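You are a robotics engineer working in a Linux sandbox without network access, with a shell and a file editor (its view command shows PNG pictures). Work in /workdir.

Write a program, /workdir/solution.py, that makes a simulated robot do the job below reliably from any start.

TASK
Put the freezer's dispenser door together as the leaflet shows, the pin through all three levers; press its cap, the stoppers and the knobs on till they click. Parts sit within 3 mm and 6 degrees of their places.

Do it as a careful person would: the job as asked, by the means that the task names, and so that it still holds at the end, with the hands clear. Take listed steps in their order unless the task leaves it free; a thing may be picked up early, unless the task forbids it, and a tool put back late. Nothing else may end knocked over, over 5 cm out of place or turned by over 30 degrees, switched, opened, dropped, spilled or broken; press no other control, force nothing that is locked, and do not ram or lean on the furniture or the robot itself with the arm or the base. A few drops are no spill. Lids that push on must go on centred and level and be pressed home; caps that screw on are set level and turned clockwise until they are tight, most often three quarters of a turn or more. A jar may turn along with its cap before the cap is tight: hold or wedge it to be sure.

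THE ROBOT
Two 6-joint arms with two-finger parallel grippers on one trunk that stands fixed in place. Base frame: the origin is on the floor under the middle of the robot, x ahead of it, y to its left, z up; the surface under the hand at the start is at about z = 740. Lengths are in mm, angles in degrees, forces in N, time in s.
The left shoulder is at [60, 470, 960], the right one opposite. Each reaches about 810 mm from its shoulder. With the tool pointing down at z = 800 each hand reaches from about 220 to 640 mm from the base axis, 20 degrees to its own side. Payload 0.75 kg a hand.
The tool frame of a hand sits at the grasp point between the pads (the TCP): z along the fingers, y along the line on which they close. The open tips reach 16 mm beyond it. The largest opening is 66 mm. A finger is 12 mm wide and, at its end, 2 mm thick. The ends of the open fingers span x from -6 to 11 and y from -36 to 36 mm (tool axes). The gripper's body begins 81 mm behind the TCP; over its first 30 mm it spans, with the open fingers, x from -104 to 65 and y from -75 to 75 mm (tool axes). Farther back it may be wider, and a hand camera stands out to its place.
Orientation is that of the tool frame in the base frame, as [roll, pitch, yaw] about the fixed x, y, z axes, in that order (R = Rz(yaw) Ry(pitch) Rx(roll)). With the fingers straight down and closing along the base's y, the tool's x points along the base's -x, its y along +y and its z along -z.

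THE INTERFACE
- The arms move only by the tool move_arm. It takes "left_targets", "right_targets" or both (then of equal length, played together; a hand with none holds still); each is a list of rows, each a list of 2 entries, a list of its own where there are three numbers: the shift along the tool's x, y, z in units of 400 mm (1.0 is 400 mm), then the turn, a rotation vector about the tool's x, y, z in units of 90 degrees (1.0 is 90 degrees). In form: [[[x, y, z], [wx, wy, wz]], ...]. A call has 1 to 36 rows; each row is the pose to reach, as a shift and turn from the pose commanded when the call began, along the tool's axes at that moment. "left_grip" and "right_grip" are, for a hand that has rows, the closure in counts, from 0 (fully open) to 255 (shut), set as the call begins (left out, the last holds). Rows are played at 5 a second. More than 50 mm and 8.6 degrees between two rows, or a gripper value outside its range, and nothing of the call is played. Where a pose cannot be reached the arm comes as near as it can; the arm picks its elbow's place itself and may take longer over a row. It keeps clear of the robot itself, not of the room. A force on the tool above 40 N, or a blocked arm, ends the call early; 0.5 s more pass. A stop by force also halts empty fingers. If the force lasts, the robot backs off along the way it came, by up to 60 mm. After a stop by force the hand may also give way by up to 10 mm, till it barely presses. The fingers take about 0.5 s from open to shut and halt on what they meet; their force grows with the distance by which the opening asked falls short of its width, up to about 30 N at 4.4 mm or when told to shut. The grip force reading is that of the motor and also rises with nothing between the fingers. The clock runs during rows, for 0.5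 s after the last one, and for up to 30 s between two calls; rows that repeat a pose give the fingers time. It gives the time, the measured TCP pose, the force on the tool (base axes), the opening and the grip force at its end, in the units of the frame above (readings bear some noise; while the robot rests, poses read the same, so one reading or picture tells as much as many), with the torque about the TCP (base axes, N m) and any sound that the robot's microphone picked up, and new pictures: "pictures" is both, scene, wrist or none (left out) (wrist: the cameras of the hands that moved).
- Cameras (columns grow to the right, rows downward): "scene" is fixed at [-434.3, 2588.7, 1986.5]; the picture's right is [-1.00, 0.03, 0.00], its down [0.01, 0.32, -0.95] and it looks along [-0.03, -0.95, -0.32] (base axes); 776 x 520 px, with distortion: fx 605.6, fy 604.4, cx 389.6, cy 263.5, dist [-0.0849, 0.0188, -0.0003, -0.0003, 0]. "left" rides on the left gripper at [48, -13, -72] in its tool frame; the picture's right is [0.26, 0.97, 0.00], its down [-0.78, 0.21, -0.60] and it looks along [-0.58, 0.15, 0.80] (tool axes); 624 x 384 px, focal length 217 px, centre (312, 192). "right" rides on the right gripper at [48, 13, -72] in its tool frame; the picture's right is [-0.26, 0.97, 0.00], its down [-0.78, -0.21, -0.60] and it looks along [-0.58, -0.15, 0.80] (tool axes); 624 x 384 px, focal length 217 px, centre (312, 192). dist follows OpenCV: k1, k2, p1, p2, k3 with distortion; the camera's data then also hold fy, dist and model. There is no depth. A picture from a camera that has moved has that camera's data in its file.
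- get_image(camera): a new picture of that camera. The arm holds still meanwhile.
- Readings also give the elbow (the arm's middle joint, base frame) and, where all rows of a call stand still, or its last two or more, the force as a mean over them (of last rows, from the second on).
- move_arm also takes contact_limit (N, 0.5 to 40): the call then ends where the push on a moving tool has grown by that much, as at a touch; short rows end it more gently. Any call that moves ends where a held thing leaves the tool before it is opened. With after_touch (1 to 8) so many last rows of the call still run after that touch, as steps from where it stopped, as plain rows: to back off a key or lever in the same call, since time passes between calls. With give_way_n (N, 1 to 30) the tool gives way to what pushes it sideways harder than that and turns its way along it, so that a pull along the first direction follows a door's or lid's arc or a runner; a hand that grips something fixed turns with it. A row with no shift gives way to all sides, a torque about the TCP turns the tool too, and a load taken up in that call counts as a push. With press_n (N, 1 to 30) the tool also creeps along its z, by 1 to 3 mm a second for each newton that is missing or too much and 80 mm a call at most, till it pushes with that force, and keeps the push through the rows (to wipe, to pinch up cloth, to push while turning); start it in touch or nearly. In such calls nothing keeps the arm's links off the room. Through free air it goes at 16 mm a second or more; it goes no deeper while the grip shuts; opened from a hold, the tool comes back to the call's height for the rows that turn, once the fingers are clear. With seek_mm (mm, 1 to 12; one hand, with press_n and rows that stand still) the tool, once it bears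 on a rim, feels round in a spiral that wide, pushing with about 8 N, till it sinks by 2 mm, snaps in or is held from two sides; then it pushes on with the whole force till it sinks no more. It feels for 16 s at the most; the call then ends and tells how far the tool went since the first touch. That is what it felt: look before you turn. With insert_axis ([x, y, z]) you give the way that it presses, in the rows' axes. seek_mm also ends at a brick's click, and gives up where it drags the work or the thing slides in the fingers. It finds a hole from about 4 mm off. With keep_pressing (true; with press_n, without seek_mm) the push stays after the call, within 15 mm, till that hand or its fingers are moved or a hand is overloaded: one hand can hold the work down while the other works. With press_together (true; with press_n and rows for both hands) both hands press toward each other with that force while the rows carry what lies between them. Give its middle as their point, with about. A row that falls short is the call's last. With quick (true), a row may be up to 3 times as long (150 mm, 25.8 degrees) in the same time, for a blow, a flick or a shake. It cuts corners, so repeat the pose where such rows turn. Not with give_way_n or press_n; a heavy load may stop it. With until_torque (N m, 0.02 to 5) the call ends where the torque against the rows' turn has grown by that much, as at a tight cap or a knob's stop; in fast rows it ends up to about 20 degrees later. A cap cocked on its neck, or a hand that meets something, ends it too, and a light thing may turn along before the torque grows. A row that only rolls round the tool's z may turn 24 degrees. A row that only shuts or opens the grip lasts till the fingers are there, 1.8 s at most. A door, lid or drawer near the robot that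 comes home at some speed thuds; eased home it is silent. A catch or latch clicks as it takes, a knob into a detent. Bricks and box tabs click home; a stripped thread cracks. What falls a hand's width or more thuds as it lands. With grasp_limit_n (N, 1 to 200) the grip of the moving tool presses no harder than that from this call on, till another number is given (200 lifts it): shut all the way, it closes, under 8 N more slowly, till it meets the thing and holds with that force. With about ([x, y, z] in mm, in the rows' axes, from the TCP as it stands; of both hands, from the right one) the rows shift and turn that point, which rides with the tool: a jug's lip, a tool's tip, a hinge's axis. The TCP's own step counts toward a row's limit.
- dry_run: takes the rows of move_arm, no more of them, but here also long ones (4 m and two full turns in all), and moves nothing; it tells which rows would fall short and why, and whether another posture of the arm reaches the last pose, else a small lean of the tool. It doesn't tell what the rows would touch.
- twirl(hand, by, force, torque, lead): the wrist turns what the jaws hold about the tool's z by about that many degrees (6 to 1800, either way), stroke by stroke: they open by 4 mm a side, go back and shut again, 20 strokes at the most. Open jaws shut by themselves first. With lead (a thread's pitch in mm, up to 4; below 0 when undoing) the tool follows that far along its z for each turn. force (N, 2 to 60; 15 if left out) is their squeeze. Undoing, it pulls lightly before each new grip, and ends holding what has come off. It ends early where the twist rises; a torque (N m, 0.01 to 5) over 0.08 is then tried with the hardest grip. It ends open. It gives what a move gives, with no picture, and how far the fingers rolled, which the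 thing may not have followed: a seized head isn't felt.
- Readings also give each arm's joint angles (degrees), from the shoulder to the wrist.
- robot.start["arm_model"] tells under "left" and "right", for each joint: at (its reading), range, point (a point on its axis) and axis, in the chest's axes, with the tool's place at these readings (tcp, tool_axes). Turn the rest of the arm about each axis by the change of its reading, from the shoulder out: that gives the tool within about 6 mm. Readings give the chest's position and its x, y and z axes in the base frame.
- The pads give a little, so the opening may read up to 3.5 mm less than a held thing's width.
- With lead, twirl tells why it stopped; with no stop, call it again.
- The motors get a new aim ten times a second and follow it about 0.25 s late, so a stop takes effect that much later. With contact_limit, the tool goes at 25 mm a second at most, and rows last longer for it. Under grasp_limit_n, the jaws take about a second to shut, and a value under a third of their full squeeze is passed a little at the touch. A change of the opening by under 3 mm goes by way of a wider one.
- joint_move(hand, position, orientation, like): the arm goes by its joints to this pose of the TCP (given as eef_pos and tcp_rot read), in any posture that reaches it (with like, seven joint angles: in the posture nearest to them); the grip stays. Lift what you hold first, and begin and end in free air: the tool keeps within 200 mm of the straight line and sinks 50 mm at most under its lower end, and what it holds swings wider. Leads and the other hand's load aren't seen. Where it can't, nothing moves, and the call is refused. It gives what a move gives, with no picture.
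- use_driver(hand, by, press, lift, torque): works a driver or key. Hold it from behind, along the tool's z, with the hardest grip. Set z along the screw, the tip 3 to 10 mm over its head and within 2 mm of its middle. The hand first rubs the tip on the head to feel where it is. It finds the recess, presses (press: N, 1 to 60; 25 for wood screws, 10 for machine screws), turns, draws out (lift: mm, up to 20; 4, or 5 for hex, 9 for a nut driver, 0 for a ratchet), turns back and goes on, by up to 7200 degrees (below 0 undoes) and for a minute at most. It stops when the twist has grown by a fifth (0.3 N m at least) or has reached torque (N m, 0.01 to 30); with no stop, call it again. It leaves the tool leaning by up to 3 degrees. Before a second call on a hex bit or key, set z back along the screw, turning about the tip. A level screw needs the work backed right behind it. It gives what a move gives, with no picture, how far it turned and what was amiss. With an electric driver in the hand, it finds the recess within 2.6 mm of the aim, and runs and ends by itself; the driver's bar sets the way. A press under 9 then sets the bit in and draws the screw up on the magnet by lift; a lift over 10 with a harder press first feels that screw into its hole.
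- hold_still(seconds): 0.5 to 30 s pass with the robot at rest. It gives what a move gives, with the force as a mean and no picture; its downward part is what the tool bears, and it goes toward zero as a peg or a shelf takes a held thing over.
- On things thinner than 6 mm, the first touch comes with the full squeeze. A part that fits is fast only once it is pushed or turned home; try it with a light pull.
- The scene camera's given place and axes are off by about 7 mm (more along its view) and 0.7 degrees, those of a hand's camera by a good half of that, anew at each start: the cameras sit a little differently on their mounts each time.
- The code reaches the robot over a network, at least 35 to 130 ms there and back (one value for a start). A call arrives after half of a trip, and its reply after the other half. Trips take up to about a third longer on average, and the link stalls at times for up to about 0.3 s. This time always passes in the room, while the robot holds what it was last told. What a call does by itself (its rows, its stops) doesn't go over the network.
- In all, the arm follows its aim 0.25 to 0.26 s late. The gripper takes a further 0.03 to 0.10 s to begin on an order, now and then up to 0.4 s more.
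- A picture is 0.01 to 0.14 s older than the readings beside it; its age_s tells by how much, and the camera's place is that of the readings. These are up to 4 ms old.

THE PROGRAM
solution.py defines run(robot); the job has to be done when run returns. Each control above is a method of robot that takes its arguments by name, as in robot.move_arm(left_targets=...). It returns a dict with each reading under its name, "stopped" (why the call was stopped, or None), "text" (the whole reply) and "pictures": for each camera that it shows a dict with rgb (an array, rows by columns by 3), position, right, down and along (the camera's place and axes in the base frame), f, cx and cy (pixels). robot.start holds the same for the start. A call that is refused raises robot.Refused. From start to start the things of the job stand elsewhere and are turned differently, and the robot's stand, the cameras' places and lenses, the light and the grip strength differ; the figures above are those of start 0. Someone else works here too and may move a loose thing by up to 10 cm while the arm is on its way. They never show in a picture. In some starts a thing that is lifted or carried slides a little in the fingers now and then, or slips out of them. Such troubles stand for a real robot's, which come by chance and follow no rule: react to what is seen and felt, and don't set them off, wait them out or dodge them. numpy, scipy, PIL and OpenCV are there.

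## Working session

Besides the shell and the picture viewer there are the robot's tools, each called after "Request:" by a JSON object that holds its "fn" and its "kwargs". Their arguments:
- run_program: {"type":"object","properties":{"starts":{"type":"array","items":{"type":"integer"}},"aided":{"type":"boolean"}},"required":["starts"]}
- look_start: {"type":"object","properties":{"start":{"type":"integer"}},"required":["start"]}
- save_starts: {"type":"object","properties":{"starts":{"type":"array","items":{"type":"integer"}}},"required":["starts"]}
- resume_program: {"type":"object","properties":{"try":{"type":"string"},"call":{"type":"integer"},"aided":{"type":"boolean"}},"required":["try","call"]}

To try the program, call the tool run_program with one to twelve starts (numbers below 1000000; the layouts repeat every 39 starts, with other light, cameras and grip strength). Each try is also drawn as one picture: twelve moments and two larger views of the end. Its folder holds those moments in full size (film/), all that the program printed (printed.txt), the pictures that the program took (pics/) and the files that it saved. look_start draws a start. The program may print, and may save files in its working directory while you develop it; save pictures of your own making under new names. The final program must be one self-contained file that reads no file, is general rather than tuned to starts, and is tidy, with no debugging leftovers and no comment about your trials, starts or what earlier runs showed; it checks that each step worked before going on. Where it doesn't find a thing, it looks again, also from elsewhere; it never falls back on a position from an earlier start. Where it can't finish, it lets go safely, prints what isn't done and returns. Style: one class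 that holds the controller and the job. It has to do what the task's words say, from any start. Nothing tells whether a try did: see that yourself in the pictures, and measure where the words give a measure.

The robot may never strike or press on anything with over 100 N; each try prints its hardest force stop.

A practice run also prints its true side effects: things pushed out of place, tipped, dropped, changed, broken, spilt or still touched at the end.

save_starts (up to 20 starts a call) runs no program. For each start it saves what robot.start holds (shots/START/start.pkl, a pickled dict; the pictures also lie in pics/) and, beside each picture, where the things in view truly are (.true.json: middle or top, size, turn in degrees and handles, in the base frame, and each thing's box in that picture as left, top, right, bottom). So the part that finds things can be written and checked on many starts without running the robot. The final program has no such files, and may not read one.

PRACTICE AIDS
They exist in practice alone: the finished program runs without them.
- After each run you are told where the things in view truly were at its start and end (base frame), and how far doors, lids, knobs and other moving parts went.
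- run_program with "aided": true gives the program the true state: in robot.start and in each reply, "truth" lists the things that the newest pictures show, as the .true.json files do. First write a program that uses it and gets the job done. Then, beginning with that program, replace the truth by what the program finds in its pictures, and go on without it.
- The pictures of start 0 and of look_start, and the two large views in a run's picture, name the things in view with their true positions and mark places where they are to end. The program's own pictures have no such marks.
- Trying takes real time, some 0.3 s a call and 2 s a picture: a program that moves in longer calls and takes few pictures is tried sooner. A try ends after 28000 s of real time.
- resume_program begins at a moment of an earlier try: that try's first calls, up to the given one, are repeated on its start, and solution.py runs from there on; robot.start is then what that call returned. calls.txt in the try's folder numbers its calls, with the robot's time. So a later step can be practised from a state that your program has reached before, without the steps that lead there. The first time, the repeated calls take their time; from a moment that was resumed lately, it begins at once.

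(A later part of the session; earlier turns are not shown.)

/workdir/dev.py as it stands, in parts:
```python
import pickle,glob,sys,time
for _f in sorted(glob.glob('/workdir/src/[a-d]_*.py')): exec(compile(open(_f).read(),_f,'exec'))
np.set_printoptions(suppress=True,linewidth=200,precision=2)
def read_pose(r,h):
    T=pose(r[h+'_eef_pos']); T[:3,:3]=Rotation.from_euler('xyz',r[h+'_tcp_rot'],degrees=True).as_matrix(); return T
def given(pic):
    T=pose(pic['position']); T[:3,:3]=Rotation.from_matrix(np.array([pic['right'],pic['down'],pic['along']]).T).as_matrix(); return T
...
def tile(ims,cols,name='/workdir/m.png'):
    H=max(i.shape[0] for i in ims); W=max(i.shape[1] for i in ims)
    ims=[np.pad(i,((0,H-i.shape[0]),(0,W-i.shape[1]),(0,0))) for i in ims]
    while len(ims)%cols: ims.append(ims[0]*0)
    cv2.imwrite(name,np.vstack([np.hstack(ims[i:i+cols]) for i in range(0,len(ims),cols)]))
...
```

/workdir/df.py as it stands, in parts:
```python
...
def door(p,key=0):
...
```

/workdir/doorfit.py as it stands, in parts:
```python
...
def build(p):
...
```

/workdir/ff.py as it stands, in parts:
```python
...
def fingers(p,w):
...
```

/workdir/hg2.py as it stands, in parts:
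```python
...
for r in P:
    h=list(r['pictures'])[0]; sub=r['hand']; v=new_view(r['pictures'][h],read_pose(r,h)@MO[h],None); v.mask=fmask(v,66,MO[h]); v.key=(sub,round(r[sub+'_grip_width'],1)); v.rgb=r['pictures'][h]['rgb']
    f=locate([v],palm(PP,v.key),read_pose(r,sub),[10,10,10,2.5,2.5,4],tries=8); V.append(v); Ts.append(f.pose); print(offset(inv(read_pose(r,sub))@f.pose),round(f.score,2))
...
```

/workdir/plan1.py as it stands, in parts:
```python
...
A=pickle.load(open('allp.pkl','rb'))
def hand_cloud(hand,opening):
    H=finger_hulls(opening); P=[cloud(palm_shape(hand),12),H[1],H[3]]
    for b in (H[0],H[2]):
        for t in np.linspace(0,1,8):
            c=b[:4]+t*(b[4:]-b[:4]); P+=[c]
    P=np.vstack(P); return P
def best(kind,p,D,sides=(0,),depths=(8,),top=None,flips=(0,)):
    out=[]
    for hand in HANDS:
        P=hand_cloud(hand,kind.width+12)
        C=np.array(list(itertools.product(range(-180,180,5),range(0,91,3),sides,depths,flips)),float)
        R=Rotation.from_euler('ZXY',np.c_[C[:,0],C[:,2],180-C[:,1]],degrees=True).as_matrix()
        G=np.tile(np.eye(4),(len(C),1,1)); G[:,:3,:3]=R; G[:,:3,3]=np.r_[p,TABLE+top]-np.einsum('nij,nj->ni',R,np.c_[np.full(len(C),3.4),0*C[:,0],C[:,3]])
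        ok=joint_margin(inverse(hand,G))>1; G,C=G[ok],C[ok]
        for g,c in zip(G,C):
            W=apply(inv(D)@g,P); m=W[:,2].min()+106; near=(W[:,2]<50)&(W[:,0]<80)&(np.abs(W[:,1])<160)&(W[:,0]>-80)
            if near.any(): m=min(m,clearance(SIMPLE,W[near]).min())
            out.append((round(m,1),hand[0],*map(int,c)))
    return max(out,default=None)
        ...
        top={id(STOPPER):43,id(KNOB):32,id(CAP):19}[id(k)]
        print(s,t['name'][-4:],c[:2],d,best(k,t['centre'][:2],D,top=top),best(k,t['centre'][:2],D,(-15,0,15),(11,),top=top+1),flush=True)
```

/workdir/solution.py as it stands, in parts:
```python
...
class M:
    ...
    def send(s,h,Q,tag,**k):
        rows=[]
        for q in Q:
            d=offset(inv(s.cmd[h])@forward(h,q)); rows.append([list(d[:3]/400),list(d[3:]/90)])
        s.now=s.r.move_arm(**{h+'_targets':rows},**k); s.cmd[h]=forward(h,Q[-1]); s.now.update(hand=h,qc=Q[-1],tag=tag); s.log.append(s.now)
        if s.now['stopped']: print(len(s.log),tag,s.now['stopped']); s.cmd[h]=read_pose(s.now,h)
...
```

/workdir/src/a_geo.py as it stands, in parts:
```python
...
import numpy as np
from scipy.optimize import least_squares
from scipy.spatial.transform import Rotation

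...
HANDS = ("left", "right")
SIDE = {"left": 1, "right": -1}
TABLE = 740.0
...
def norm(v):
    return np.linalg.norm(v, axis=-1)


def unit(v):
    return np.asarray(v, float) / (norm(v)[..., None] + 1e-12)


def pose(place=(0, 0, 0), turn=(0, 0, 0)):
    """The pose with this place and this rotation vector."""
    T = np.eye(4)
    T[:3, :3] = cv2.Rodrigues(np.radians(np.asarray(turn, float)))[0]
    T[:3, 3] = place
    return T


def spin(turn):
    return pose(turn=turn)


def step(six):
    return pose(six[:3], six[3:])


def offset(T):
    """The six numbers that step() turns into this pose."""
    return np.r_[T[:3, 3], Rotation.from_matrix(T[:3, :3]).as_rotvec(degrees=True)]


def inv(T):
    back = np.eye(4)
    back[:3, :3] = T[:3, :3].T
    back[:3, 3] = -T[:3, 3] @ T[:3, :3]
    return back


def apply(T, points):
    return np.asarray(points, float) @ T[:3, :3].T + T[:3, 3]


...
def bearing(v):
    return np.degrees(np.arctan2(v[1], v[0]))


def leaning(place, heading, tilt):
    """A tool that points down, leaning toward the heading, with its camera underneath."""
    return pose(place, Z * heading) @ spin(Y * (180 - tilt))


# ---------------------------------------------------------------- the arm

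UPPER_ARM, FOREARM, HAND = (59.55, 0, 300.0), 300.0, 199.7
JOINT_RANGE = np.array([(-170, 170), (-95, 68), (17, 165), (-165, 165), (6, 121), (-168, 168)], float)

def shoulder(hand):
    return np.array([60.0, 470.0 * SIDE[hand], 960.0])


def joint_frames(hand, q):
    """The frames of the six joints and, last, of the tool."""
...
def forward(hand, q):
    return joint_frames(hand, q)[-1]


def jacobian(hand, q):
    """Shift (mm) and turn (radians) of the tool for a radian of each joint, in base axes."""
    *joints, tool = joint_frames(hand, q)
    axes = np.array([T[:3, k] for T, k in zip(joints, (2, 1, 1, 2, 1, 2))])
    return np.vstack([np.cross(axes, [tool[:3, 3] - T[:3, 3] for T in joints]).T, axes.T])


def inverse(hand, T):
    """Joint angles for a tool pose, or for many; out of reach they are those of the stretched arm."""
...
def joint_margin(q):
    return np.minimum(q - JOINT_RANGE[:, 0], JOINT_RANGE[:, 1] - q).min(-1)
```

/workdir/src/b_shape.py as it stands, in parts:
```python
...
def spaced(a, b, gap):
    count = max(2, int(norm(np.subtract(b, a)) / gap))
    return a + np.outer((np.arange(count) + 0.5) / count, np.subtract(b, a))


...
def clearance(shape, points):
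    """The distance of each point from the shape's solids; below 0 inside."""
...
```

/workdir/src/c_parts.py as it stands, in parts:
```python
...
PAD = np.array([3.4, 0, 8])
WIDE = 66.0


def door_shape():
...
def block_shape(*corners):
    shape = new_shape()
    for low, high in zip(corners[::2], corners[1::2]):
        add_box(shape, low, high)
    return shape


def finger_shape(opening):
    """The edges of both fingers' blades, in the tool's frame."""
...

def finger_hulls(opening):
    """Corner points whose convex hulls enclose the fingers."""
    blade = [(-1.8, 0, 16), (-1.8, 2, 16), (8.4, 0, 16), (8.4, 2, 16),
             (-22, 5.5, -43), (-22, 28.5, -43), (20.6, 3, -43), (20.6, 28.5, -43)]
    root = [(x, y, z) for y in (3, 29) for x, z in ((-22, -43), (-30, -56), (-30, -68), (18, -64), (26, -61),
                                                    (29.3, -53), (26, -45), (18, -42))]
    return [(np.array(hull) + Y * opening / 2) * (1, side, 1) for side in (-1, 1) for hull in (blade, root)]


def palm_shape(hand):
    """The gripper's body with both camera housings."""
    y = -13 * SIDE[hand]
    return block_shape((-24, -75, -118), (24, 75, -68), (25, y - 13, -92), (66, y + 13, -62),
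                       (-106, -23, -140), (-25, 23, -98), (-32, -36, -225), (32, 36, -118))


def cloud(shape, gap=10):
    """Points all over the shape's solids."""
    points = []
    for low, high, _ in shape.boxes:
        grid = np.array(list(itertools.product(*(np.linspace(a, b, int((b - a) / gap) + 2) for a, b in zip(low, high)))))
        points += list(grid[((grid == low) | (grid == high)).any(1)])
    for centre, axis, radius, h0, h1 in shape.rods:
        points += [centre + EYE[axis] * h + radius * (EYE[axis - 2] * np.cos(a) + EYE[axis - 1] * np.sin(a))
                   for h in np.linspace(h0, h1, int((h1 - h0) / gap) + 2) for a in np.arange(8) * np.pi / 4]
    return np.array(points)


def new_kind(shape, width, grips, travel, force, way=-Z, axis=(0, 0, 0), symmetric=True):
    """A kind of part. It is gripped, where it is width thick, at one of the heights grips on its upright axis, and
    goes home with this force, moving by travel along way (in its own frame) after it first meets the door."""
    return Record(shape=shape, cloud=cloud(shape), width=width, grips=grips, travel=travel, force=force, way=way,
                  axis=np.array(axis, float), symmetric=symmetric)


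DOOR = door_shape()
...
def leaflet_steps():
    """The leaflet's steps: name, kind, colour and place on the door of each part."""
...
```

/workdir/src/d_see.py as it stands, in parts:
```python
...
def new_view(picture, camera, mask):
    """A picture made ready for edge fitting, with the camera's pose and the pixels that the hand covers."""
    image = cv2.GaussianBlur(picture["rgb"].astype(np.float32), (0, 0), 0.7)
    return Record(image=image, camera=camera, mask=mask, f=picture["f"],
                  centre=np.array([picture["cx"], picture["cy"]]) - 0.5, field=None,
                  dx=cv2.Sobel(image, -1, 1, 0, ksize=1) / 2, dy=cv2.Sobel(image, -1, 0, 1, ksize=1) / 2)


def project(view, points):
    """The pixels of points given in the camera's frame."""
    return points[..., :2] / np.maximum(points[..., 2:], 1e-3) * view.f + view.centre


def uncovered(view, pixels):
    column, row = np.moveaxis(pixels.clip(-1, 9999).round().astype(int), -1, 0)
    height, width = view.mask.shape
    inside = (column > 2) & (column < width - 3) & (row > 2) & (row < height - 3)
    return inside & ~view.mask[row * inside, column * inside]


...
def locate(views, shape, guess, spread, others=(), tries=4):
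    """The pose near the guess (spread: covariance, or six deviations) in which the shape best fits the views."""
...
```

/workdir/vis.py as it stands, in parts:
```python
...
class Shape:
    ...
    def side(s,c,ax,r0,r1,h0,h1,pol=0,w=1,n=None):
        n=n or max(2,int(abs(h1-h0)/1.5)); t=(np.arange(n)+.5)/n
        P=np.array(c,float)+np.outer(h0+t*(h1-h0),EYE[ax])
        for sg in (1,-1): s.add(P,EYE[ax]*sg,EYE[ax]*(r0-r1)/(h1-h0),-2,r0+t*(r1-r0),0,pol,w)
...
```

View /workdir/m.png

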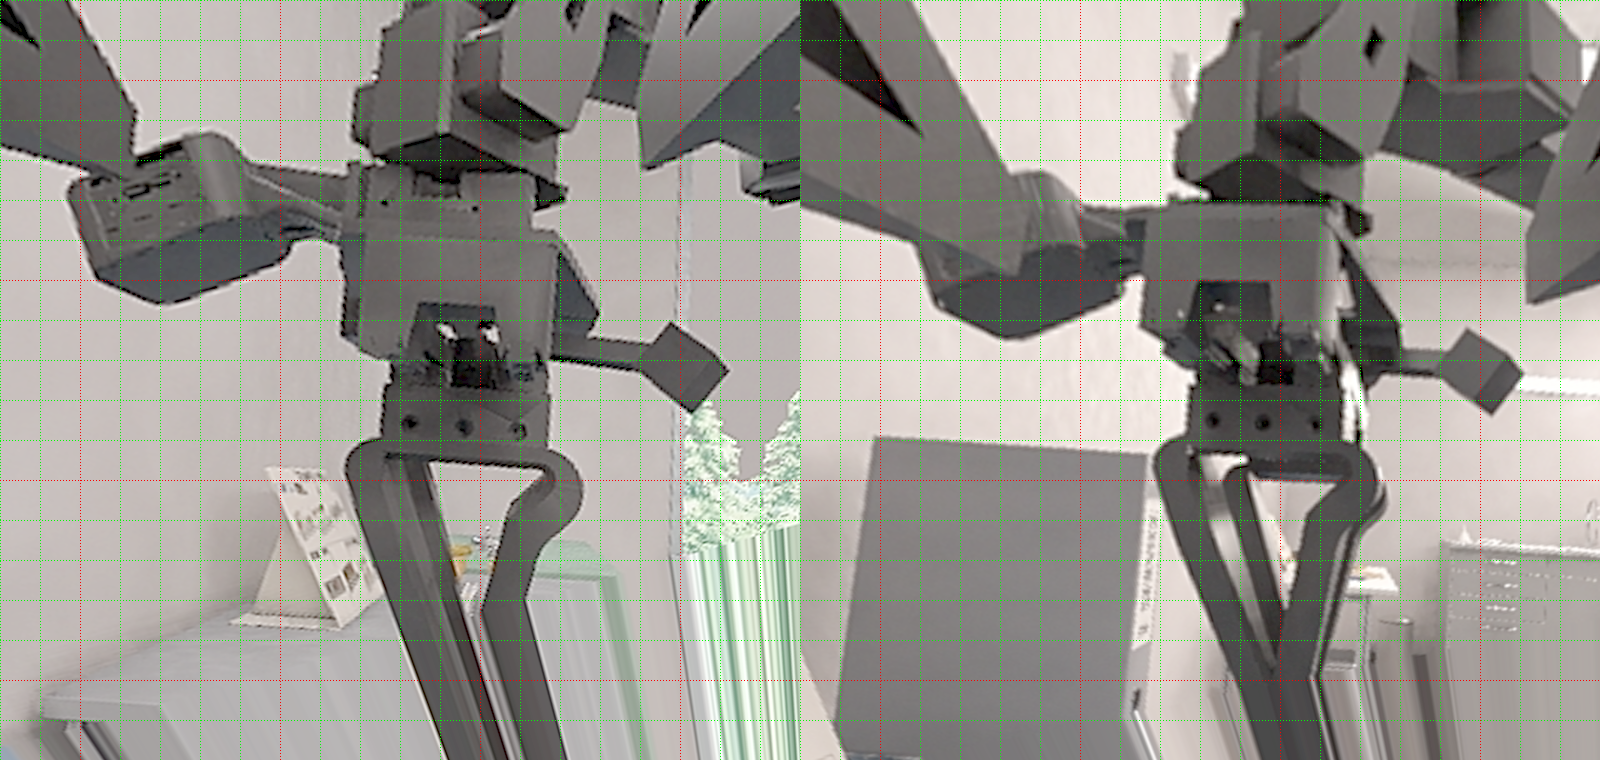

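```bash
cd /workdir; python - <<'E'
s=open('src/c_parts.py').read()
a=s.index('def finger_hulls'); b=s.index('def cloud(')
s=s[:a]+'''def finger_hulls(opening):
    """Corner points whose convex hulls enclose the fingers."""
    blade = [(-1.8, 0, 16), (-1.8, 2, 16), (8.4, 0, 16), (8.4, 2, 16),
             (-22, 5.5, -43), (-22, 28.5, -43), (20.6, 3, -43), (20.6, 28.5, -43)]
    root = [(x, y, z) for y in (3, 29) for x, z in ((-22, -43), (-30, -56), (-30, -68), (18, -64), (26, -61),
                                                    (29.3, -53), (26, -45), (18, -42))]
    return [(np.array(hull) + Y * opening / 2) * (1, side, 1) for side in (-1, 1) for hull in (blade, root)]


def hand_cloud(mount, opening):
    """Points all over the gripper, its camera and the wrist."""
    body = block_shape((-24, -75, -108), (21, 75, -79), (21, -20, -112), (32, 20, -78),
                       (-106, -23, -140), (-25, 23, -94), (-33, -36, -225), (33, 36, -108))
    points = [cloud(body, 13), apply(mount, cloud(block_shape((-9, -10.5, -16), (9, 10.5, 1))))]
    tip = np.array([(-3, 0, 16), (-3, 2, 16), (8.4, 2, 16), (8.4, 0, 16)])
    knuckle = np.array([(-33, 7, -53), (-33, 29, -53), (23, 29, -53), (23, 3, -53)])
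    finger = [tip + share * (knuckle - tip) for share in np.linspace(0, 1, 10)]
    finger += [[(28, y, -47), (18, y, -68), (-26, y, -68)] for y in (3, 16, 29)]
    return np.vstack(points + [(np.vstack(finger) + Y * opening / 2) * (1, side, 1) for side in (-1, 1)])


'''+s[b:]
open('src/c_parts.py','w').write(s)
s=open('plan1.py').read()
a=s.index('def hand_cloud'); b=s.index('def best')
s=s[:a]+'''S0=pickle.load(open('shots/0/start.pkl','rb')); MO={h:inv(read_pose(S0,h))@given(S0['pictures'][h]) for h in HANDS}
'''+s[b:]
s=s.replace('hand_cloud(hand,kind.width+12)','hand_cloud(MO[hand],kind.width+12)').replace('round(m,1)','round(float(m))')
s=s.replace("best(k,t['centre'][:2],D,(-15,0,15),(11,),top=top+1),","best(k,t['centre'][:2],D,(0,),(11,),top=top+1),best(k,t['centre'][:2],D,(-15,0,15),(11,),top=top+1),")
s=s.replace("        print(s,t['name'][-4:]","        if best(k,t['centre'][:2],D,top=top)[0]<18: print(s,t['name'][-4:]")
open('plan1.py','w').write(s)
E
export OMP_NUM_THREADS=1; timeout 550 python plan1.py
```

```text
1 knob [469.   0.] [117.  26.] (-4, 'l', -35, 30, 0, 8, 0) (-3, 'l', -70, 36, 0, 11, 0) (2, 'l', -55, 39, -15, 11, 0)
2 pper [ 469. -100.] [108.  82.] (8, 'l', -70, 72, 0, 8, 0) (12, 'l', -75, 66, 0, 11, 0) (12, 'l', -75, 66, 0, 11, 0)
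3 pper [ 519. -100.] [107. -41.] (7, 'r', 75, 27, 0, 8, 0) (7, 'r', 80, 30, 0, 11, 0) (8, 'r', 70, 42, 15, 11, 0)
6 pper [469.   0.] [141.  48.] (10, 'l', -45, 30, 0, 8, 0) (11, 'l', -50, 30, 0, 11, 0) (25, 'l', -50, 36, -15, 11, 0)
8  cap [419.  50.] [89. 83.] (11, 'l', -170, 6, 0, 8, 0) (14, 'l', 175, 9, 0, 11, 0) (14, 'l', 175, 9, 0, 11, 0)
13  cap [419. -50.] [117. -12.] (8, 'r', 100, 57, 0, 8, 0) (12, 'r', 105, 42, 0, 11, 0) (12, 'r', 105, 42, 0, 11, 0)
15 knob [519.  50.] [ 95. -63.] (-8, 'r', 65, 60, 0, 8, 0) (-5, 'r', 65, 66, 0, 11, 0) (-4, 'r', 70, 66, -15, 11, 0)
19 knob [ 519. -100.] [132.  44.] (-5, 'r', 25, 45, 0, 8, 0) (-5, 'r', 40, 42, 0, 11, 0) (-4, 'r', 40, 48, 15, 11, 0)
23 knob [ 469. -100.] [145.  71.] (-1, 'r', 55, 39, 0, 8, 0) (2, 'r', 35, 36, 0, 11, 0) (12, 'r', 45, 42, 15, 11, 0)
25 knob [ 469. -100.] [107. -56.] (13, 'r', 110, 24, 0, 8, 0) (16, 'r', 110, 27, 0, 11, 0) (23, 'r', 175, 3, -15, 11, 0)
25 pper [ 469. -100.] [97. 59.] (0, 'r', 85, 33, 0, 8, 0) (4, 'r', 85, 33, 0, 11, 0) (4, 'r', 85, 33, 0, 11, 0)
26 knob [519. -50.] [112. -63.] (-2, 'r', 70, 72, 0, 8, 0) (-1, 'r', 70, 72, 0, 11, 0) (5, 'r', 50, 33, 15, 11, 0)
26 knob [519. -50.] [132.   0.] (-7, 'r', 30, 45, 0, 8, 0) (-7, 'r', 25, 45, 0, 11, 0) (-4, 'r', 40, 48, 15, 11, 0)
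26 pper [519. -50.] [84. 71.] (-3, 'l', -70, 45, 0, 8, 0) (-3, 'l', -60, 51, 0, 11, 0) (-3, 'l', -55, 60, -15, 11, 0)
27 knob [ 469. -100.] [108. -24.] (7, 'r', 80, 12, 0, 8, 0) (10, 'r', 80, 12, 0, 11, 0) (22, 'r', 175, 3, -15, 11, 0)
28 pper [519.  50.] [119. -59.] (-20, 'r', 50, 66, 0, 8, 0) (-14, 'r', 55, 57, 0, 11, 0) (-5, 'r', 40, 54, 15, 11, 0)
29 knob [ 469. -100.] [136.   3.] (11, 'r', 55, 21, 0, 8, 0) (12, 'r', 50, 21, 0, 11, 0) (21, 'r', 60, 33, 15, 11, 0)
30 knob [ 469. -100.] [110. -51.] (13, 'r', 105, 39, 0, 8, 0) (14, 'r', 105, 42, 0, 11, 0) (23, 'r', 175, 3, -15, 11, 0)
31 pper [419. -50.] [111.  46.] (9, 'r', 75, 24, 0, 8, 0) (12, 'r', 75, 24, 0, 11, 0) (18, 'r', 75, 36, 15, 11, 0)
32 knob [ 469. -100.] [92. 30.] (-3, 'r', 95, 60, 0, 8, 0) (0, 'r', 90, 24, 0, 11, 0) (0, 'r', 90, 24, 0, 11, 0)
32 pper [ 469. -100.] [122.  98.] (15, 'l', -70, 66, 0, 8, 0) (22, 'l', -75, 63, 0, 11, 0) (24, 'l', -85, 57, 15, 11, 0)
32  cap [ 469. -100.] [137. -52.] (10, 'r', 90, 51, 0, 8, 0) (14, 'r', 50, 12, 0, 11, 0) (14, 'r', 50, 12, 0, 11, 0)
33 knob [ 469. -100.] [ 89. -46.] (4, 'r', 175, 0, 0, 8, 0) (8, 'r', -180, 0, 0, 11, 0) (18, 'r', -180, 9, -15, 11, 0)
34 knob [ 419. -150.] [104.  99.] (16, 'l', -80, 54, 0, 8, 0) (20, 'l', -85, 60, 0, 11, 0) (22, 'r', -180, 3, -15, 11, 0)
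36  cap [419. -50.] [100.  -5.] (1, 'r', 110, 36, 0, 8, 0) (3, 'r', 110, 39, 0, 11, 0) (10, 'r', 175, 3, -15, 11, 0)
```

```bash
cd /workdir
cat > build.py <<'E'
import sys,glob
s=''.join(open(f).read() for f in sorted(glob.glob('/workdir/src/[a-y]_*.py')))
s+=''.join(open(f).read() for f in (['/workdir/tails/base.py','/workdir/tails/'+sys.argv[1]+'.py'] if len(sys.argv)>1 else ['/workdir/src/z_run.py']))
compile(s,'solution.py','exec'); open('/workdir/solution.py','w').write(s); print(s.count('\n'),'lines')
E
mkdir -p tails
cat > src/e_move.py <<'E'


# ---------------------------------------------------------------- the controller and the job

STIFFNESS = np.array([86, 280, 225, 40, 76, 15.0])      # N m per radian
FRICTION = np.array([0.32, 0.78, 0.45, 0, 0, 0])        # how far an aim must lead a joint before it moves
DEAD_BAND = np.array([0.04, 0.04, 0.06, 0, 0, 0])
DOUBT = np.r_[np.tile([0.5, 0.5, 0.5, 2, 1.5, 4, 0.7, 0.7, 0.7, 0.3, 0.3, 0.3], 2), 12, 12, 0.3, 0.05, 0.05, 4]
SLACK = np.diag(np.square([0.3, 0.3, 0.3, 0.08, 0.08, 0.08]))


class DoorAssembly:
    def __init__(self, robot):
        self.robot = robot
        self.things, self.sightings, self.views = [], [], []
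        self.steps = leaflet_steps()
        self.door, self.door_guess = None, None
        self.errors, self.covariance = np.zeros(len(DOUBT)), np.diag(DOUBT**2)
        self.left, self.right = self.arms = [self.new_arm(hand) for hand in HANDS]
        self.take_reading(robot.start)

    # ------------------------------------------------------------ moving

    def new_arm(self, hand):
        """An arm's state. The camera's place on the hand is measured on the fingers."""
        start, first = self.robot.start, 12 * HANDS.index(hand)
        picture = start["pictures"][hand]
        mount = inv(read_pose(start, hand)) @ camera_pose(picture)
        view = new_view(picture, mount, np.zeros(picture["rgb"].shape[:2], bool))
        fingers = locate([view], finger_shape(start[hand + "_grip_width"]), np.eye(4), [3.5] * 3 + [0.4] * 3)
        return Record(hand=hand, mount=inv(fingers.pose) @ mount, aim=read_pose(start, hand), slack=np.eye(4),
                      sag=np.array([0, 0.7, 0.4, 0, 0.2, 0]), offsets=slice(first, first + 6),
                      tweak=slice(first + 6, first + 12), held=None, hold=None, clouds={})

    def take_reading(self, reply):
        self.reply = reply
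        for arm in self.arms:
            arm.q = inverse(arm.hand, read_pose(reply, arm.hand))
            arm.opening = reply[arm.hand + "_grip_width"]

    def tool(self, arm, q=None):
        """Where the tool truly is when the joints read q."""
        q = arm.q if q is None else q
        return arm.slack @ forward(arm.hand, q + self.errors[arm.offsets]) @ step(self.errors[arm.tweak])

    def posture(self, arm, T):
        """What the joints read when the tool truly is at T."""
        return inverse(arm.hand, inv(arm.slack) @ T @ inv(step(self.errors[arm.tweak]))) - self.errors[arm.offsets]

    def play(self, arm, aims, **options):
        """Sends the tool through these poses, in rows and calls that the robot takes; False if it was stopped."""
        poses = [arm.aim]
        for T in aims:
            last, change = poses[-1], offset(inv(poses[-1]) @ T)
            count = int(max(norm(change[:3]) / 45, norm(change[3:]) / 8)) + 1
            poses += [last @ step(change * (k + 1) / count) for k in range(count)]
        for first in range(1, len(poses), 36):
            batch = poses[first:first + 36]
            rows = [(offset(inv(arm.aim) @ T).reshape(2, 3) / [[400], [90]]).tolist() for T in batch]
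            self.take_reading(self.robot.move_arm(**{arm.hand + "_targets": rows}, **options))
            arm.aim = batch[-1]
            if self.reply["stopped"] or "now the measured" in self.reply["text"]:
                arm.aim = read_pose(self.reply, arm.hand)
                return False
        return True

    def drive(self, arm, postures, force=None, **options):
        """Runs the joints through these postures. The aims make up for their sag and friction and, with a force
        (N, base axes), lead them by as much as it takes for the tool to push with it."""
        reached, ways, aims = arm.q, np.zeros(6), []
        for q in postures:
            moves = np.abs(q - reached) > DEAD_BAND
            reached, ways = np.where(moves, q, reached), np.where(moves, np.sign(q - reached), ways)
            aims = (aims or [arm.q + ways * FRICTION]) + [reached + ways * FRICTION]
        if force is not None:
            bend = np.degrees(jacobian(arm.hand, arm.q)[:3].T @ force / 1000 / STIFFNESS)
            aims = [aim + bend for aim in aims]
        done = self.play(arm, [forward(arm.hand, aim - arm.sag) for aim in aims + aims[-1:]], **options)
        if done and force is None:
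            arm.sag += ((arm.q - reached) * np.abs(ways) * [0.2, 0.6, 0.6, 0.25, 0.35, 0.25]).clip(-0.4, 0.4)
        return done

    def line(self, arm, T, pace):
        """The postures on the straight way to T, pace mm apart."""
        start = self.tool(arm)
        change = offset(inv(start) @ T)
        count = int(max(norm(change[:3]) / pace, norm(change[3:]) / 5)) + 1
        return [self.posture(arm, start @ step(change * (k + 1) / count)) for k in range(count)]

    def move(self, arm, T, within=None, point=PAD, pace=10):
        """Moves straight to T, and corrects until the point (in the tool's frame) is within so many mm."""
        for _ in range(7):
            if not self.drive(arm, self.line(arm, T, pace)):
                return False
            if within is None or norm(apply(self.tool(arm), point) - apply(T, point)) < within:
                break
        return True

    def set_opening(self, arm, opening):
        grip = int(np.clip((WIDE - opening) / 0.26, 0, 255))
        self.play(arm, [arm.aim], **{arm.hand + "_grip": grip})

    def gap(self, arm, T, opening, skip=None):
        """How much room the hand has at T, up to 25 mm; the fingertips count as 4 mm farther off."""
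        key = round(opening)
        if key not in arm.clouds:
            points = hand_cloud(arm.mount, key)
            arm.clouds[key] = points, np.interp(points[:, 2], (-30, 10), (0, 4))
        points, allowance = arm.clouds[key]
        return room(apply(T, points), allowance, [thing for thing in self.things if thing not in (skip, arm.held)])

    def way_gap(self, arm, q):
        """The room of the whole arm, with what it holds, in this posture."""
        T, frames = self.tool(arm, q), joint_frames(arm.hand, q)
        others = [thing for thing in self.things if thing is not arm.held]
        gaps = [self.gap(arm, T, arm.opening), room(spaced(frames[2][:3, 3], frames[3][:3, 3], 30), -40, others)]
        if arm.held:
            gaps.append(room(apply(T @ arm.hold, arm.held.kind.cloud), 0, others))
        return min(gaps)

    def travel(self, arm, T):
        """Takes the tool to T through free air, rising over what is in the way; False if there is no way."""
        arm.slack = np.eye(4)
        start, goal = arm.q, self.posture(arm, T)
        needed = min(20, self.way_gap(arm, start) - 1, self.way_gap(arm, goal) - 1)
        for up, down in sorted(itertools.product((0, 5, 10, 16, 24, 34), repeat=2), key=sum):
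            corners = [start, raised(start, up), raised(goal, down), goal]
            path = [q for a, b in zip(corners, corners[1:]) for q in joint_line(arm.hand, a, b, 14)]
            if all(self.way_gap(arm, q) >= needed for q in path):
                return self.drive(arm, [q for a, b in zip(corners, corners[1:]) for q in joint_line(arm.hand, a, b, 35)]
                                  or [goal])
        return False

    def park(self, arm):
        """Takes the hand up and out to its own side."""
        rest = leaning(shoulder(arm.hand) + (270, -30 * SIDE[arm.hand], 60), 0, 10)
        if norm(self.tool(arm)[:3, 3] - rest[:3, 3]) > 40:
            self.travel(arm, rest)

    def other(self, arm):
        return self.left if arm is self.right else self.right

    # ------------------------------------------------------------ looking and calibrating

    def look(self, arm):
        picture = self.robot.get_image(camera=arm.hand)["pictures"][arm.hand]
        view = new_view(picture, self.tool(arm) @ arm.mount, None)
        view.arm, view.q, view.mask = arm, arm.q, finger_mask(view, arm.mount, arm.opening)
        return view

    def blockers(self, but):
        """What may hide a thing from the camera."""
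        held = {id(arm.held): self.tool(arm) @ arm.hold for arm in self.arms if arm.held}
        return [(thing.shape, held.get(id(thing), thing.pose)) for thing in self.things if thing is not but]

    def door_error(self, arm, q, seen):
        """By how much the arm's model misplaces a door that its camera saw so, and how that grows with the errors."""
        frames = joint_frames(arm.hand, q + self.errors[arm.offsets])
        frames = inv(self.door.pose) @ np.array(frames[:6] + [frames[6] @ step(self.errors[arm.tweak])] * 3)
        axes = frames[range(9), :3, (2, 1, 1, 2, 1, 2, 0, 1, 2)]
        twists = np.hstack([np.radians(np.cross(frames[:, :3, 3], axes)), axes]).T
        slopes = np.zeros((6, len(DOUBT)))
        slopes[:, arm.offsets], slopes[:, -6:] = twists[:, :6], -np.eye(6)
        slopes[:, arm.tweak] = np.hstack([np.vstack([axes[6:].T, np.zeros((3, 3))]), twists[:, 6:]])
        return offset(frames[-1] @ arm.mount @ seen), slopes

    def calibrate(self):
        """Fits the arms' joint offsets and the door's pose to all sightings of the door."""
        for _ in range(3):
            information, pull = np.diag(DOUBT**-2), -self.errors / DOUBT**2
            for sighting in self.sightings:
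                error, slopes = self.door_error(sighting.arm, sighting.q, sighting.seen)
                weight = sighting.weight / (1 + sighting.misfit / 12)
                information, pull = information + slopes.T @ weight @ slopes, pull - slopes.T @ weight @ error
            self.covariance = np.linalg.inv(information)
            self.errors += self.covariance @ pull
            self.door.pose = self.door_guess @ step(self.errors[-6:])
            for sighting in self.sightings:
                sighting.error = self.door_error(sighting.arm, sighting.q, sighting.seen)[0]
                sighting.misfit = sighting.error @ sighting.weight @ sighting.error
        for thing in self.things:
            if thing.seat is not None:
                thing.pose = self.door.pose @ thing.seat

    def sight_door(self, view):
        """Finds the door in the view and corrects the arm by it; False if it doesn't show well enough."""
        arm = view.arm
        arm.slack = np.eye(4)
        view.camera = self.tool(arm, view.q) @ arm.mount
        slopes = self.door_error(arm, view.q, inv(view.camera) @ self.door.pose)[1]
        spread = slopes @ self.covariance @ slopes.T + 9 * SLACK
        fit = locate([view], DOOR, self.door.pose, spread, self.blockers(self.door), 8 if spread.trace() > 12 else 2)
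        if fit.score < 0.36 or fit.seen < 100 or fit.surprise > 40:
            return False
        noise = 4 * np.linalg.inv(fit.information + 1e-3 * np.eye(6))
        sighting = Record(arm=arm, q=view.q, seen=inv(view.camera) @ fit.pose, misfit=0,
                          weight=np.linalg.inv(noise + SLACK))
        self.sightings.append(sighting)
        self.calibrate()
        arm.slack = self.door.pose @ step(-SLACK @ sighting.weight @ sighting.error) @ inv(self.door.pose)
        view.camera = self.tool(arm, view.q) @ arm.mount
        return True

    def look_at(self, arm, target, distance, turn=0, tilt=25):
        """A view of the target from this distance, about so turned from the shoulder's direction and so tilted."""
        ahead = bearing(target - shoulder(arm.hand)) + turn
        spot = apply(arm.mount, unit((0, -0.42, 1)) * distance)
        choices = sorted(itertools.product(range(-90, 91, 15), range(0, 81, 8)),
                         key=lambda choice: choice[0]**2 + 4 * (choice[1] - tilt)**2)
        for heading, lean in choices:
            T = leaning(target, ahead + heading, lean) @ pose(-spot)
            if joint_margin(self.posture(arm, T)) > 5 and self.gap(arm, T, arm.opening) > 22 and self.travel(arm, T):
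                return self.look(arm)
        return None
E
python - <<'E'
s=open('/workdir/src/a_geo.py').read()
s=s.replace('''

# ---------------------------------------------------------------- the arm
''','''

def read_pose(reply, hand):
    T = pose(reply[hand + "_eef_pos"])
    T[:3, :3] = Rotation.from_euler("xyz", reply[hand + "_tcp_rot"], degrees=True).as_matrix()
    return T


def camera_pose(picture):
    axes = np.transpose([picture["right"], picture["down"], picture["along"]])
    return pose(picture["position"], Rotation.from_matrix(axes).as_rotvec(degrees=True))


# ---------------------------------------------------------------- the arm
''')
s+='''

def raised(q, angle):
    """The posture with the shoulder lifted by the angle and the hand pitched back by as much."""
    return np.clip(q + np.array([0, -1, 0, 0, np.cos(np.radians(q[3])), 0]) * angle, *np.sort([JOINT_RANGE.T[0], q], 0)[:1],
                   np.maximum(JOINT_RANGE[:, 1], q))


def joint_line(hand, a, b, pace):
    """Postures from a (left out) to b, with the tool's steps about pace mm long at the most."""
    turn = np.abs(b - a)
    length = norm(forward(hand, b)[:3, 3] - forward(hand, a)[:3, 3]) + 1.5 * turn[3:].sum()
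    count = int(np.ceil(max(length / pace, turn.max() * 5 / pace)))
    return [a + (b - a) * (k + 1) / count for k in range(count)]
'''
s=s.replace('''    return np.clip(q + np.array([0, -1, 0, 0, np.cos(np.radians(q[3])), 0]) * angle, *np.sort([JOINT_RANGE.T[0], q], 0)[:1],
                   np.maximum(JOINT_RANGE[:, 1], q))''','''    lifted = q + np.array([0, -1, 0, 0, np.cos(np.radians(q[3])), 0]) * angle
    return lifted.clip(np.minimum(JOINT_RANGE[:, 0], q), np.maximum(JOINT_RANGE[:, 1], q))''')
s=s.replace('from scipy.optimize import least_squares\n','')
open('/workdir/src/a_geo.py','w').write(s)
s=open('/workdir/src/c_parts.py').read()
s=s.replace('''def new_kind(''','''def new_thing(shape, T, kind=None, colour=None):
    """Something on the table; seat is its place on the door once it is there."""
    points = cloud(shape, 50)
    return Record(number=next(NUMBERS), shape=shape, pose=T, kind=kind, colour=colour, seat=None,
                  middle=(points.min(0) + points.max(0)) / 2, half=np.ptp(points, axis=0) / 2)


def room(points, allowance, things):
    """The least distance, with each point's allowance, of the points from the table and the things; 25 at most."""
    allowance = np.broadcast_to(allowance, len(points))
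    least = min(25, (points[:, 2] + allowance).min() - TABLE)
    low, high = points.min(0), points.max(0)
    for thing in things:
        middle = apply(thing.pose, thing.middle)
        if norm(middle - middle.clip(low, high)) - norm(thing.half) + allowance.min() < least:
            local = apply(inv(thing.pose), points)
            near = (np.abs(local - thing.middle) - thing.half).max(1) + allowance < least
            if near.any():
                least = min(least, (clearance(thing.shape, local[near]) + allowance[near]).min())
    return least


def new_kind(''').replace('WIDE = 66.0\n','WIDE = 66.0\nNUMBERS = itertools.count()\n')
open('/workdir/src/c_parts.py','w').write(s)
s=open('/workdir/src/d_see.py').read()
s=s.replace('''def uncovered(''','''def finger_mask(view, mount, opening):
    mask = np.zeros(view.image.shape[:2], np.uint8)
    for hull in finger_hulls(opening):
        corners = np.maximum(apply(inv(mount), hull), (-np.inf, -np.inf, 2))
        cv2.fillConvexPoly(mask, cv2.convexHull(project(view, corners).round().astype(np.int32)), 1)
    return cv2.dilate(mask, np.ones((7, 7), np.uint8)) > 0


def uncovered(''')
open('/workdir/src/d_see.py','w').write(s)
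s=open('/workdir/dev.py').read()
s=s.replace("for _f in sorted(glob.glob('/workdir/src/[a-d]_*.py')): exec(compile(open(_f).read(),_f,'exec'))","from scipy.optimize import least_squares\nopen('/tmp/all_src.py','w').write(''.join(open(_f).read() for _f in sorted(glob.glob('/workdir/src/[a-y]_*.py')))); exec(compile(open('/tmp/all_src.py').read(),'/tmp/all_src.py','exec'))")
open('/workdir/dev.py','w').write(s)
E
grep -h -o "[^.]*measured one[^.]*" -r runs/*/calls.txt runs/*/printed.txt | sort | uniq -c | head; python - <<'E'
import pickle,glob
seen=set()
for f in glob.glob('/workdir/runs/*/log.pkl'):
    for r in pickle.load(open(f,'rb')):
        t=r.get('text','').split('time:')[0].strip()
        import re; k=re.sub(r'[-\d.]+','#',t)
        if k not in seen: seen.add(k); print(repr(t[:420]),'|',r.get('stopped'))
print(r.keys())
E
```

```text
      1 18 wig stopped in row 3 (right hand): the force on the tool passed its limit at 40 N (the readings are from after the stop); the commanded pose is now the measured one
'' | None
'taken' | None
dict_keys(['stopped', 'text', 'time', 'left_eef_pos', 'left_tcp_rot', 'left_ft_force', 'left_mean force', 'left_ft_torque', 'left_grip_width', 'left_finger_force', 'left_joint angles', 'left_elbow', 'right_eef_pos', 'right_tcp_rot', 'right_ft_force', 'right_mean force', 'right_ft_torque', 'right_grip_width', 'right_finger_force', 'right_joint angles', 'right_elbow', "left joints allow a turn about the tool's z of", 'chest position', 'chest axes', 'truth', 'pictures', 'hand', 'cmd'])
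```

```bash
cd /workdir; python - <<'E'
import pickle,glob,re
seen=set()
for f in sorted(glob.glob('/workdir/runs/*/log.pkl')):
    for r in pickle.load(open(f,'rb')):
        for t in r.get('text','').split('\n'):
            k=re.sub(r'[-\d.]+','#',t).replace('left','H').replace('right','H')
            if k not in seen: seen.add(k); print(repr(t[:330]))
E
```

```text
'time: 2.2'
'left_eef_pos: [329.4, 327.7, 1008.9]'
'left_tcp_rot: [-179.5, -0.1, 180.0]'
'left_ft_force: [2.8, -2.3, 1.6]'
'left_mean force: [3.99, -2.59, 1.2]'
'left_ft_torque: [0.0, -0.04, 0.03]'
'left_grip_width: 66.1'
'left_finger_force: 0.1'
'left_joint angles: [27.5, -9.4, 0.0, 110.4, 0.6, 78.9, 27.4]'
'left_elbow: [70.0, 464.3, 1268.6]'
"left joints allow a turn about the tool's z of: [200.0, -140.0]"
'chest position: [0.0, -0.1, 959.9]'
'chest axes: [[1.0, 0.0, 0.0], [0.0, 1.0, 0.0], [0.0, 0.0, 1.0]]'
'right hand out of reach, approached as far as the arm can: row 5 (row 5: the arm is stretched; short by 18.0 mm and 2.0 degrees)'
'taken'
'left hand out of reach, approached as far as the arm can: row 16 (row 16: joint 6 at its end (1 is at the shoulder); short by 1.0 mm and 5.0 degrees)'
'stops so far: 1, the hardest at 40 N'
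'stopped in row 3 (right hand): the force on the tool passed its limit at 40 N (the readings are from after the stop); the commanded pose is now the measured one'
```

```bash
cd /workdir; python - <<'E'
s=open('src/e_move.py').read()
s=s.replace('''            if self.reply["stopped"] or "now the measured" in self.reply["text"]:
                arm.aim = read_pose(self.reply, arm.hand)
                return False
''','''            if self.reply["stopped"]:
                arm.aim = read_pose(self.reply, arm.hand)
                return False
            if "out of reach" in self.reply["text"]:
                arm.aim = forward(arm.hand, arm.q - arm.sag)
                return False
''')
s=s.replace('''    def play(self''','''    def wake(self, arm):
        """Commands the pose that the arm has, so that the pose which later rows start from is known."""
        place, turn, angles = (self.reply[arm.hand + key] for key in ("_eef_pos", "_tcp_rot", "_joint angles"))
        arm.aim = read_pose(self.reply, arm.hand)
        self.take_reading(self.robot.joint_move(hand=arm.hand, position=place, orientation=turn, like=angles))

    def play(self''')
open('src/e_move.py','w').write(s)
E
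cat > src/f_find.py <<'E'

    # ------------------------------------------------------------ finding things

    def survey(self, arm):
        """Pictures of the table on the arm's side, taken from above everything that stands on it."""
        for reach, turns in ((230, (45, 0)), (390, (-5, 30, 65)), (540, (58, 28, 0)), (650, (28, 45))):
            for turn in turns:
                heading = -SIDE[arm.hand] * turn
                place = shoulder(arm.hand) + apply(spin(Z * heading), (reach, 0, -20))
                if self.travel(arm, leaning(place, heading, 30)):
                    self.views.append(self.look(arm))

    def study_door(self, arm):
        """Calibrates the arm on the door, seen in several postures."""
        seen = 0
        for turn, tilt in ((0, 25), (45, 40), (-45, 40), (0, 56), (30, 8), (-30, 16), (60, 56), (-60, 56)):
            view = self.look_at(arm, apply(self.door.pose, (-15, 0, -10)), 190, turn, tilt)
            seen += view is not None and self.sight_door(view)
            if seen == 5:
                break
        return seen >= 3
E
cat > tails/base.py <<'E'


import pickle, time, traceback, sys
np.set_printoptions(suppress=True, linewidth=200, precision=1)
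KINDS = {'draw valve': VALVE, 'twist valve': VALVE, 'prime stopper': STOPPER, 'draw lever': LEVER, 'lever knob': KNOB, 'pin cap': CAP, 'pivot pin': PIN}
class Spy:
    def __init__(s, robot): s.r = robot; s.start = robot.start; s.Refused = robot.Refused; s.n = 0; s.truth = [robot.start.get('truth')]; s.log = []; s.t = 0
    def __getattr__(s, name):
        def call(**k):
            r = getattr(s.r, name)(**k); s.n += 1; s.t = r.get('time', s.t)
            if r.get('truth') and r.get('pictures'): s.truth.append(r['truth'])
            if r.get('pictures'): s.rgb = list(r['pictures'].values())[0]['rgb']
            s.log.append((s.n, name, {a: b for a, b in r.items() if a not in ('pictures', 'truth', 'text')}))
            return r
        return call
class Dev(DoorAssembly):
    def __init__(s, robot):
        s.pics = []; s.moves = []; s.notes = []; s.cpu = time.process_time(); super().__init__(Spy(robot))
    def note(s, *a):
        t = ' '.join(str(round(float(x), 2)) if isinstance(x, (float, np.floating)) else str(x) for x in a); s.notes.append('[%d] ' % s.robot.n + t)
    def look(s, arm):
        v = super().look(arm); v.n = s.robot.n
        s.pics.append(dict(n=v.n, hand=arm.hand, q=arm.q, opening=arm.opening, mount=arm.mount, camera=v.camera, f=v.f, cx=v.centre[0] + .5, cy=v.centre[1] + .5, rgb=s.robot.rgb, truth=s.robot.truth[-1])); return v
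    def drive(s, arm, postures, force=None, **k):
        q0, sag = arm.q, arm.sag.copy(); r = super().drive(arm, postures, force, **k)
        s.moves.append(dict(n=s.robot.n, hand=arm.hand, q0=q0, path=np.array(postures), aim=inverse(arm.hand, arm.aim), q=arm.q, sag=sag, force=force, held=arm.held is not None, done=r)); return r
    def sight_door(s, view):
        r = super().sight_door(view); s.note('door', view.arm.hand, r, *((s.sightings[-1].error, s.sightings[-1].misfit) if r else ())); return r
    def save(s):
        open('notes.txt', 'w').write('\n'.join(s.notes) + '\n')
        pickle.dump(dict(pics=s.pics, moves=s.moves, errors=s.errors, door=s.door and s.door.pose, truth=s.robot.truth, log=s.robot.log), open('log.pkl', 'wb'))
        print('calls', s.robot.n, 'pics', len(s.pics), 'cpu %.0f' % (time.process_time() - s.cpu))
def run(robot):
    job = Dev(robot)
    try: main(job)
    except Exception: print(traceback.format_exc()[-900:])
    finally: job.save()
E
cat > tails/survey.py <<'E'
def main(j):
    c = [t for t in j.robot.start['truth'] if t['name'] == 'dispenser door'][0]['centre']
    j.door_guess = pose((c[0] + 7, c[1] - 6, DOOR_TOP), Z * 2); j.door = new_thing(DOOR, j.door_guess); j.things.append(j.door)
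    for arm in j.arms: j.wake(arm)
    j.park(j.right)
    for arm in j.arms:
        j.survey(arm); ok = j.study_door(arm); print(arm.hand, ok, j.errors[arm.offsets], j.errors[arm.tweak])
        if arm is j.left and c[0] < 430: j.look_at(arm, apply(j.door.pose, (40, 40, -40)), 200, -60, 50)
        j.park(arm)
    print((j.door.pose[:3, 3] - c).round(1), offset(j.door.pose)[3:], len(j.sightings), max(s.misfit for s in j.sightings).round(1))
E
python build.py survey
```

```text
864 lines
```

Request:
{"fn": "run_program", "kwargs": {"starts": [8], "aided": true}}

```text
start 8: the program ran to its end; ended at 118 s after 67 calls; force stops 0; side effects: service binder tipped; service binder on the floor; service binder was pushed out of place; picture: runs/014_start8/film.png
truly, at the start (base frame, mm): draw lever middle [617.0, 396.0, 785.0], turned -115.0 degrees; twist valve middle [349.0, 307.0, 784.0], turned 154.0 degrees; draw lever middle [307.0, 210.0, 785.0], turned 179.0 degrees; draw valve middle [241.0, 309.0, 784.0], turned 80.0 degrees; draw lever middle [427.0, 243.0, 785.0], turned -14.0 degrees; pivot pin middle [295.0, -176.0, 762.0], turned 0.0 degrees; lever knob middle [445.0, -342.0, 761.0], turned -32.0 degrees; lever knob middle [529.0, -36.0, 761.0], turned -149.0 degrees; lever knob middle [511.0, -178.0, 761.0], turned 109.0 degrees; prime stopper middle [504.0, -135.0, 764.0], turned 26.0 degrees; prime stopper middle [382.0, -309.0, 764.0], turned -116.0 degrees; pin cap middle [508.0, 133.0, 752.0], turned -154.0 degrees; dispenser door middle [419.0, 50.0, 809.0], turned -90.0 degrees
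truly, at the end (base frame, mm): draw valve middle [250.0, 27.0, 784.0], turned 53.0 degrees; draw lever middle [617.0, 396.0, 785.0], turned -115.0 degrees; twist valve middle [349.0, 307.0, 784.0], turned 154.0 degrees; draw lever middle [307.0, 210.0, 785.0], turned 179.0 degrees; draw valve middle [241.0, 309.0, 784.0], turned 80.0 degrees; draw lever middle [427.0, 243.0, 785.0], turned -14.0 degrees; lever knob middle [445.0, -342.0, 761.0], turned -32.0 degrees; lever knob middle [529.0, -36.0, 761.0], turned -149.0 degrees; lever knob middle [511.0, -178.0, 761.0], turned 109.0 degrees; prime stopper middle [504.0, -135.0, 764.0], turned 26.0 degrees; prime stopper middle [382.0, -309.0, 764.0], turned -116.0 degrees; pin cap middle [508.0, 133.0, 752.0], turned -154.0 degrees; dispenser door middle [419.0, 50.0, 809.0], turned -90.0 degrees
left True [-0.1  0.1 -0.2  2.6  2.2  0.2] [ 0.6  0.2  0.   0.  -0.   0. ]
right True [ 0.4 -0.1 -0.3  1.2 -1.  -1.9] [ 0.4 -0.  -0.3 -0.2  0.1 -0. ]
[-2.1  5.4 37.1] [ 0.  -0.   0.6] 10 1.7
calls 67 pics 31 cpu 7
```

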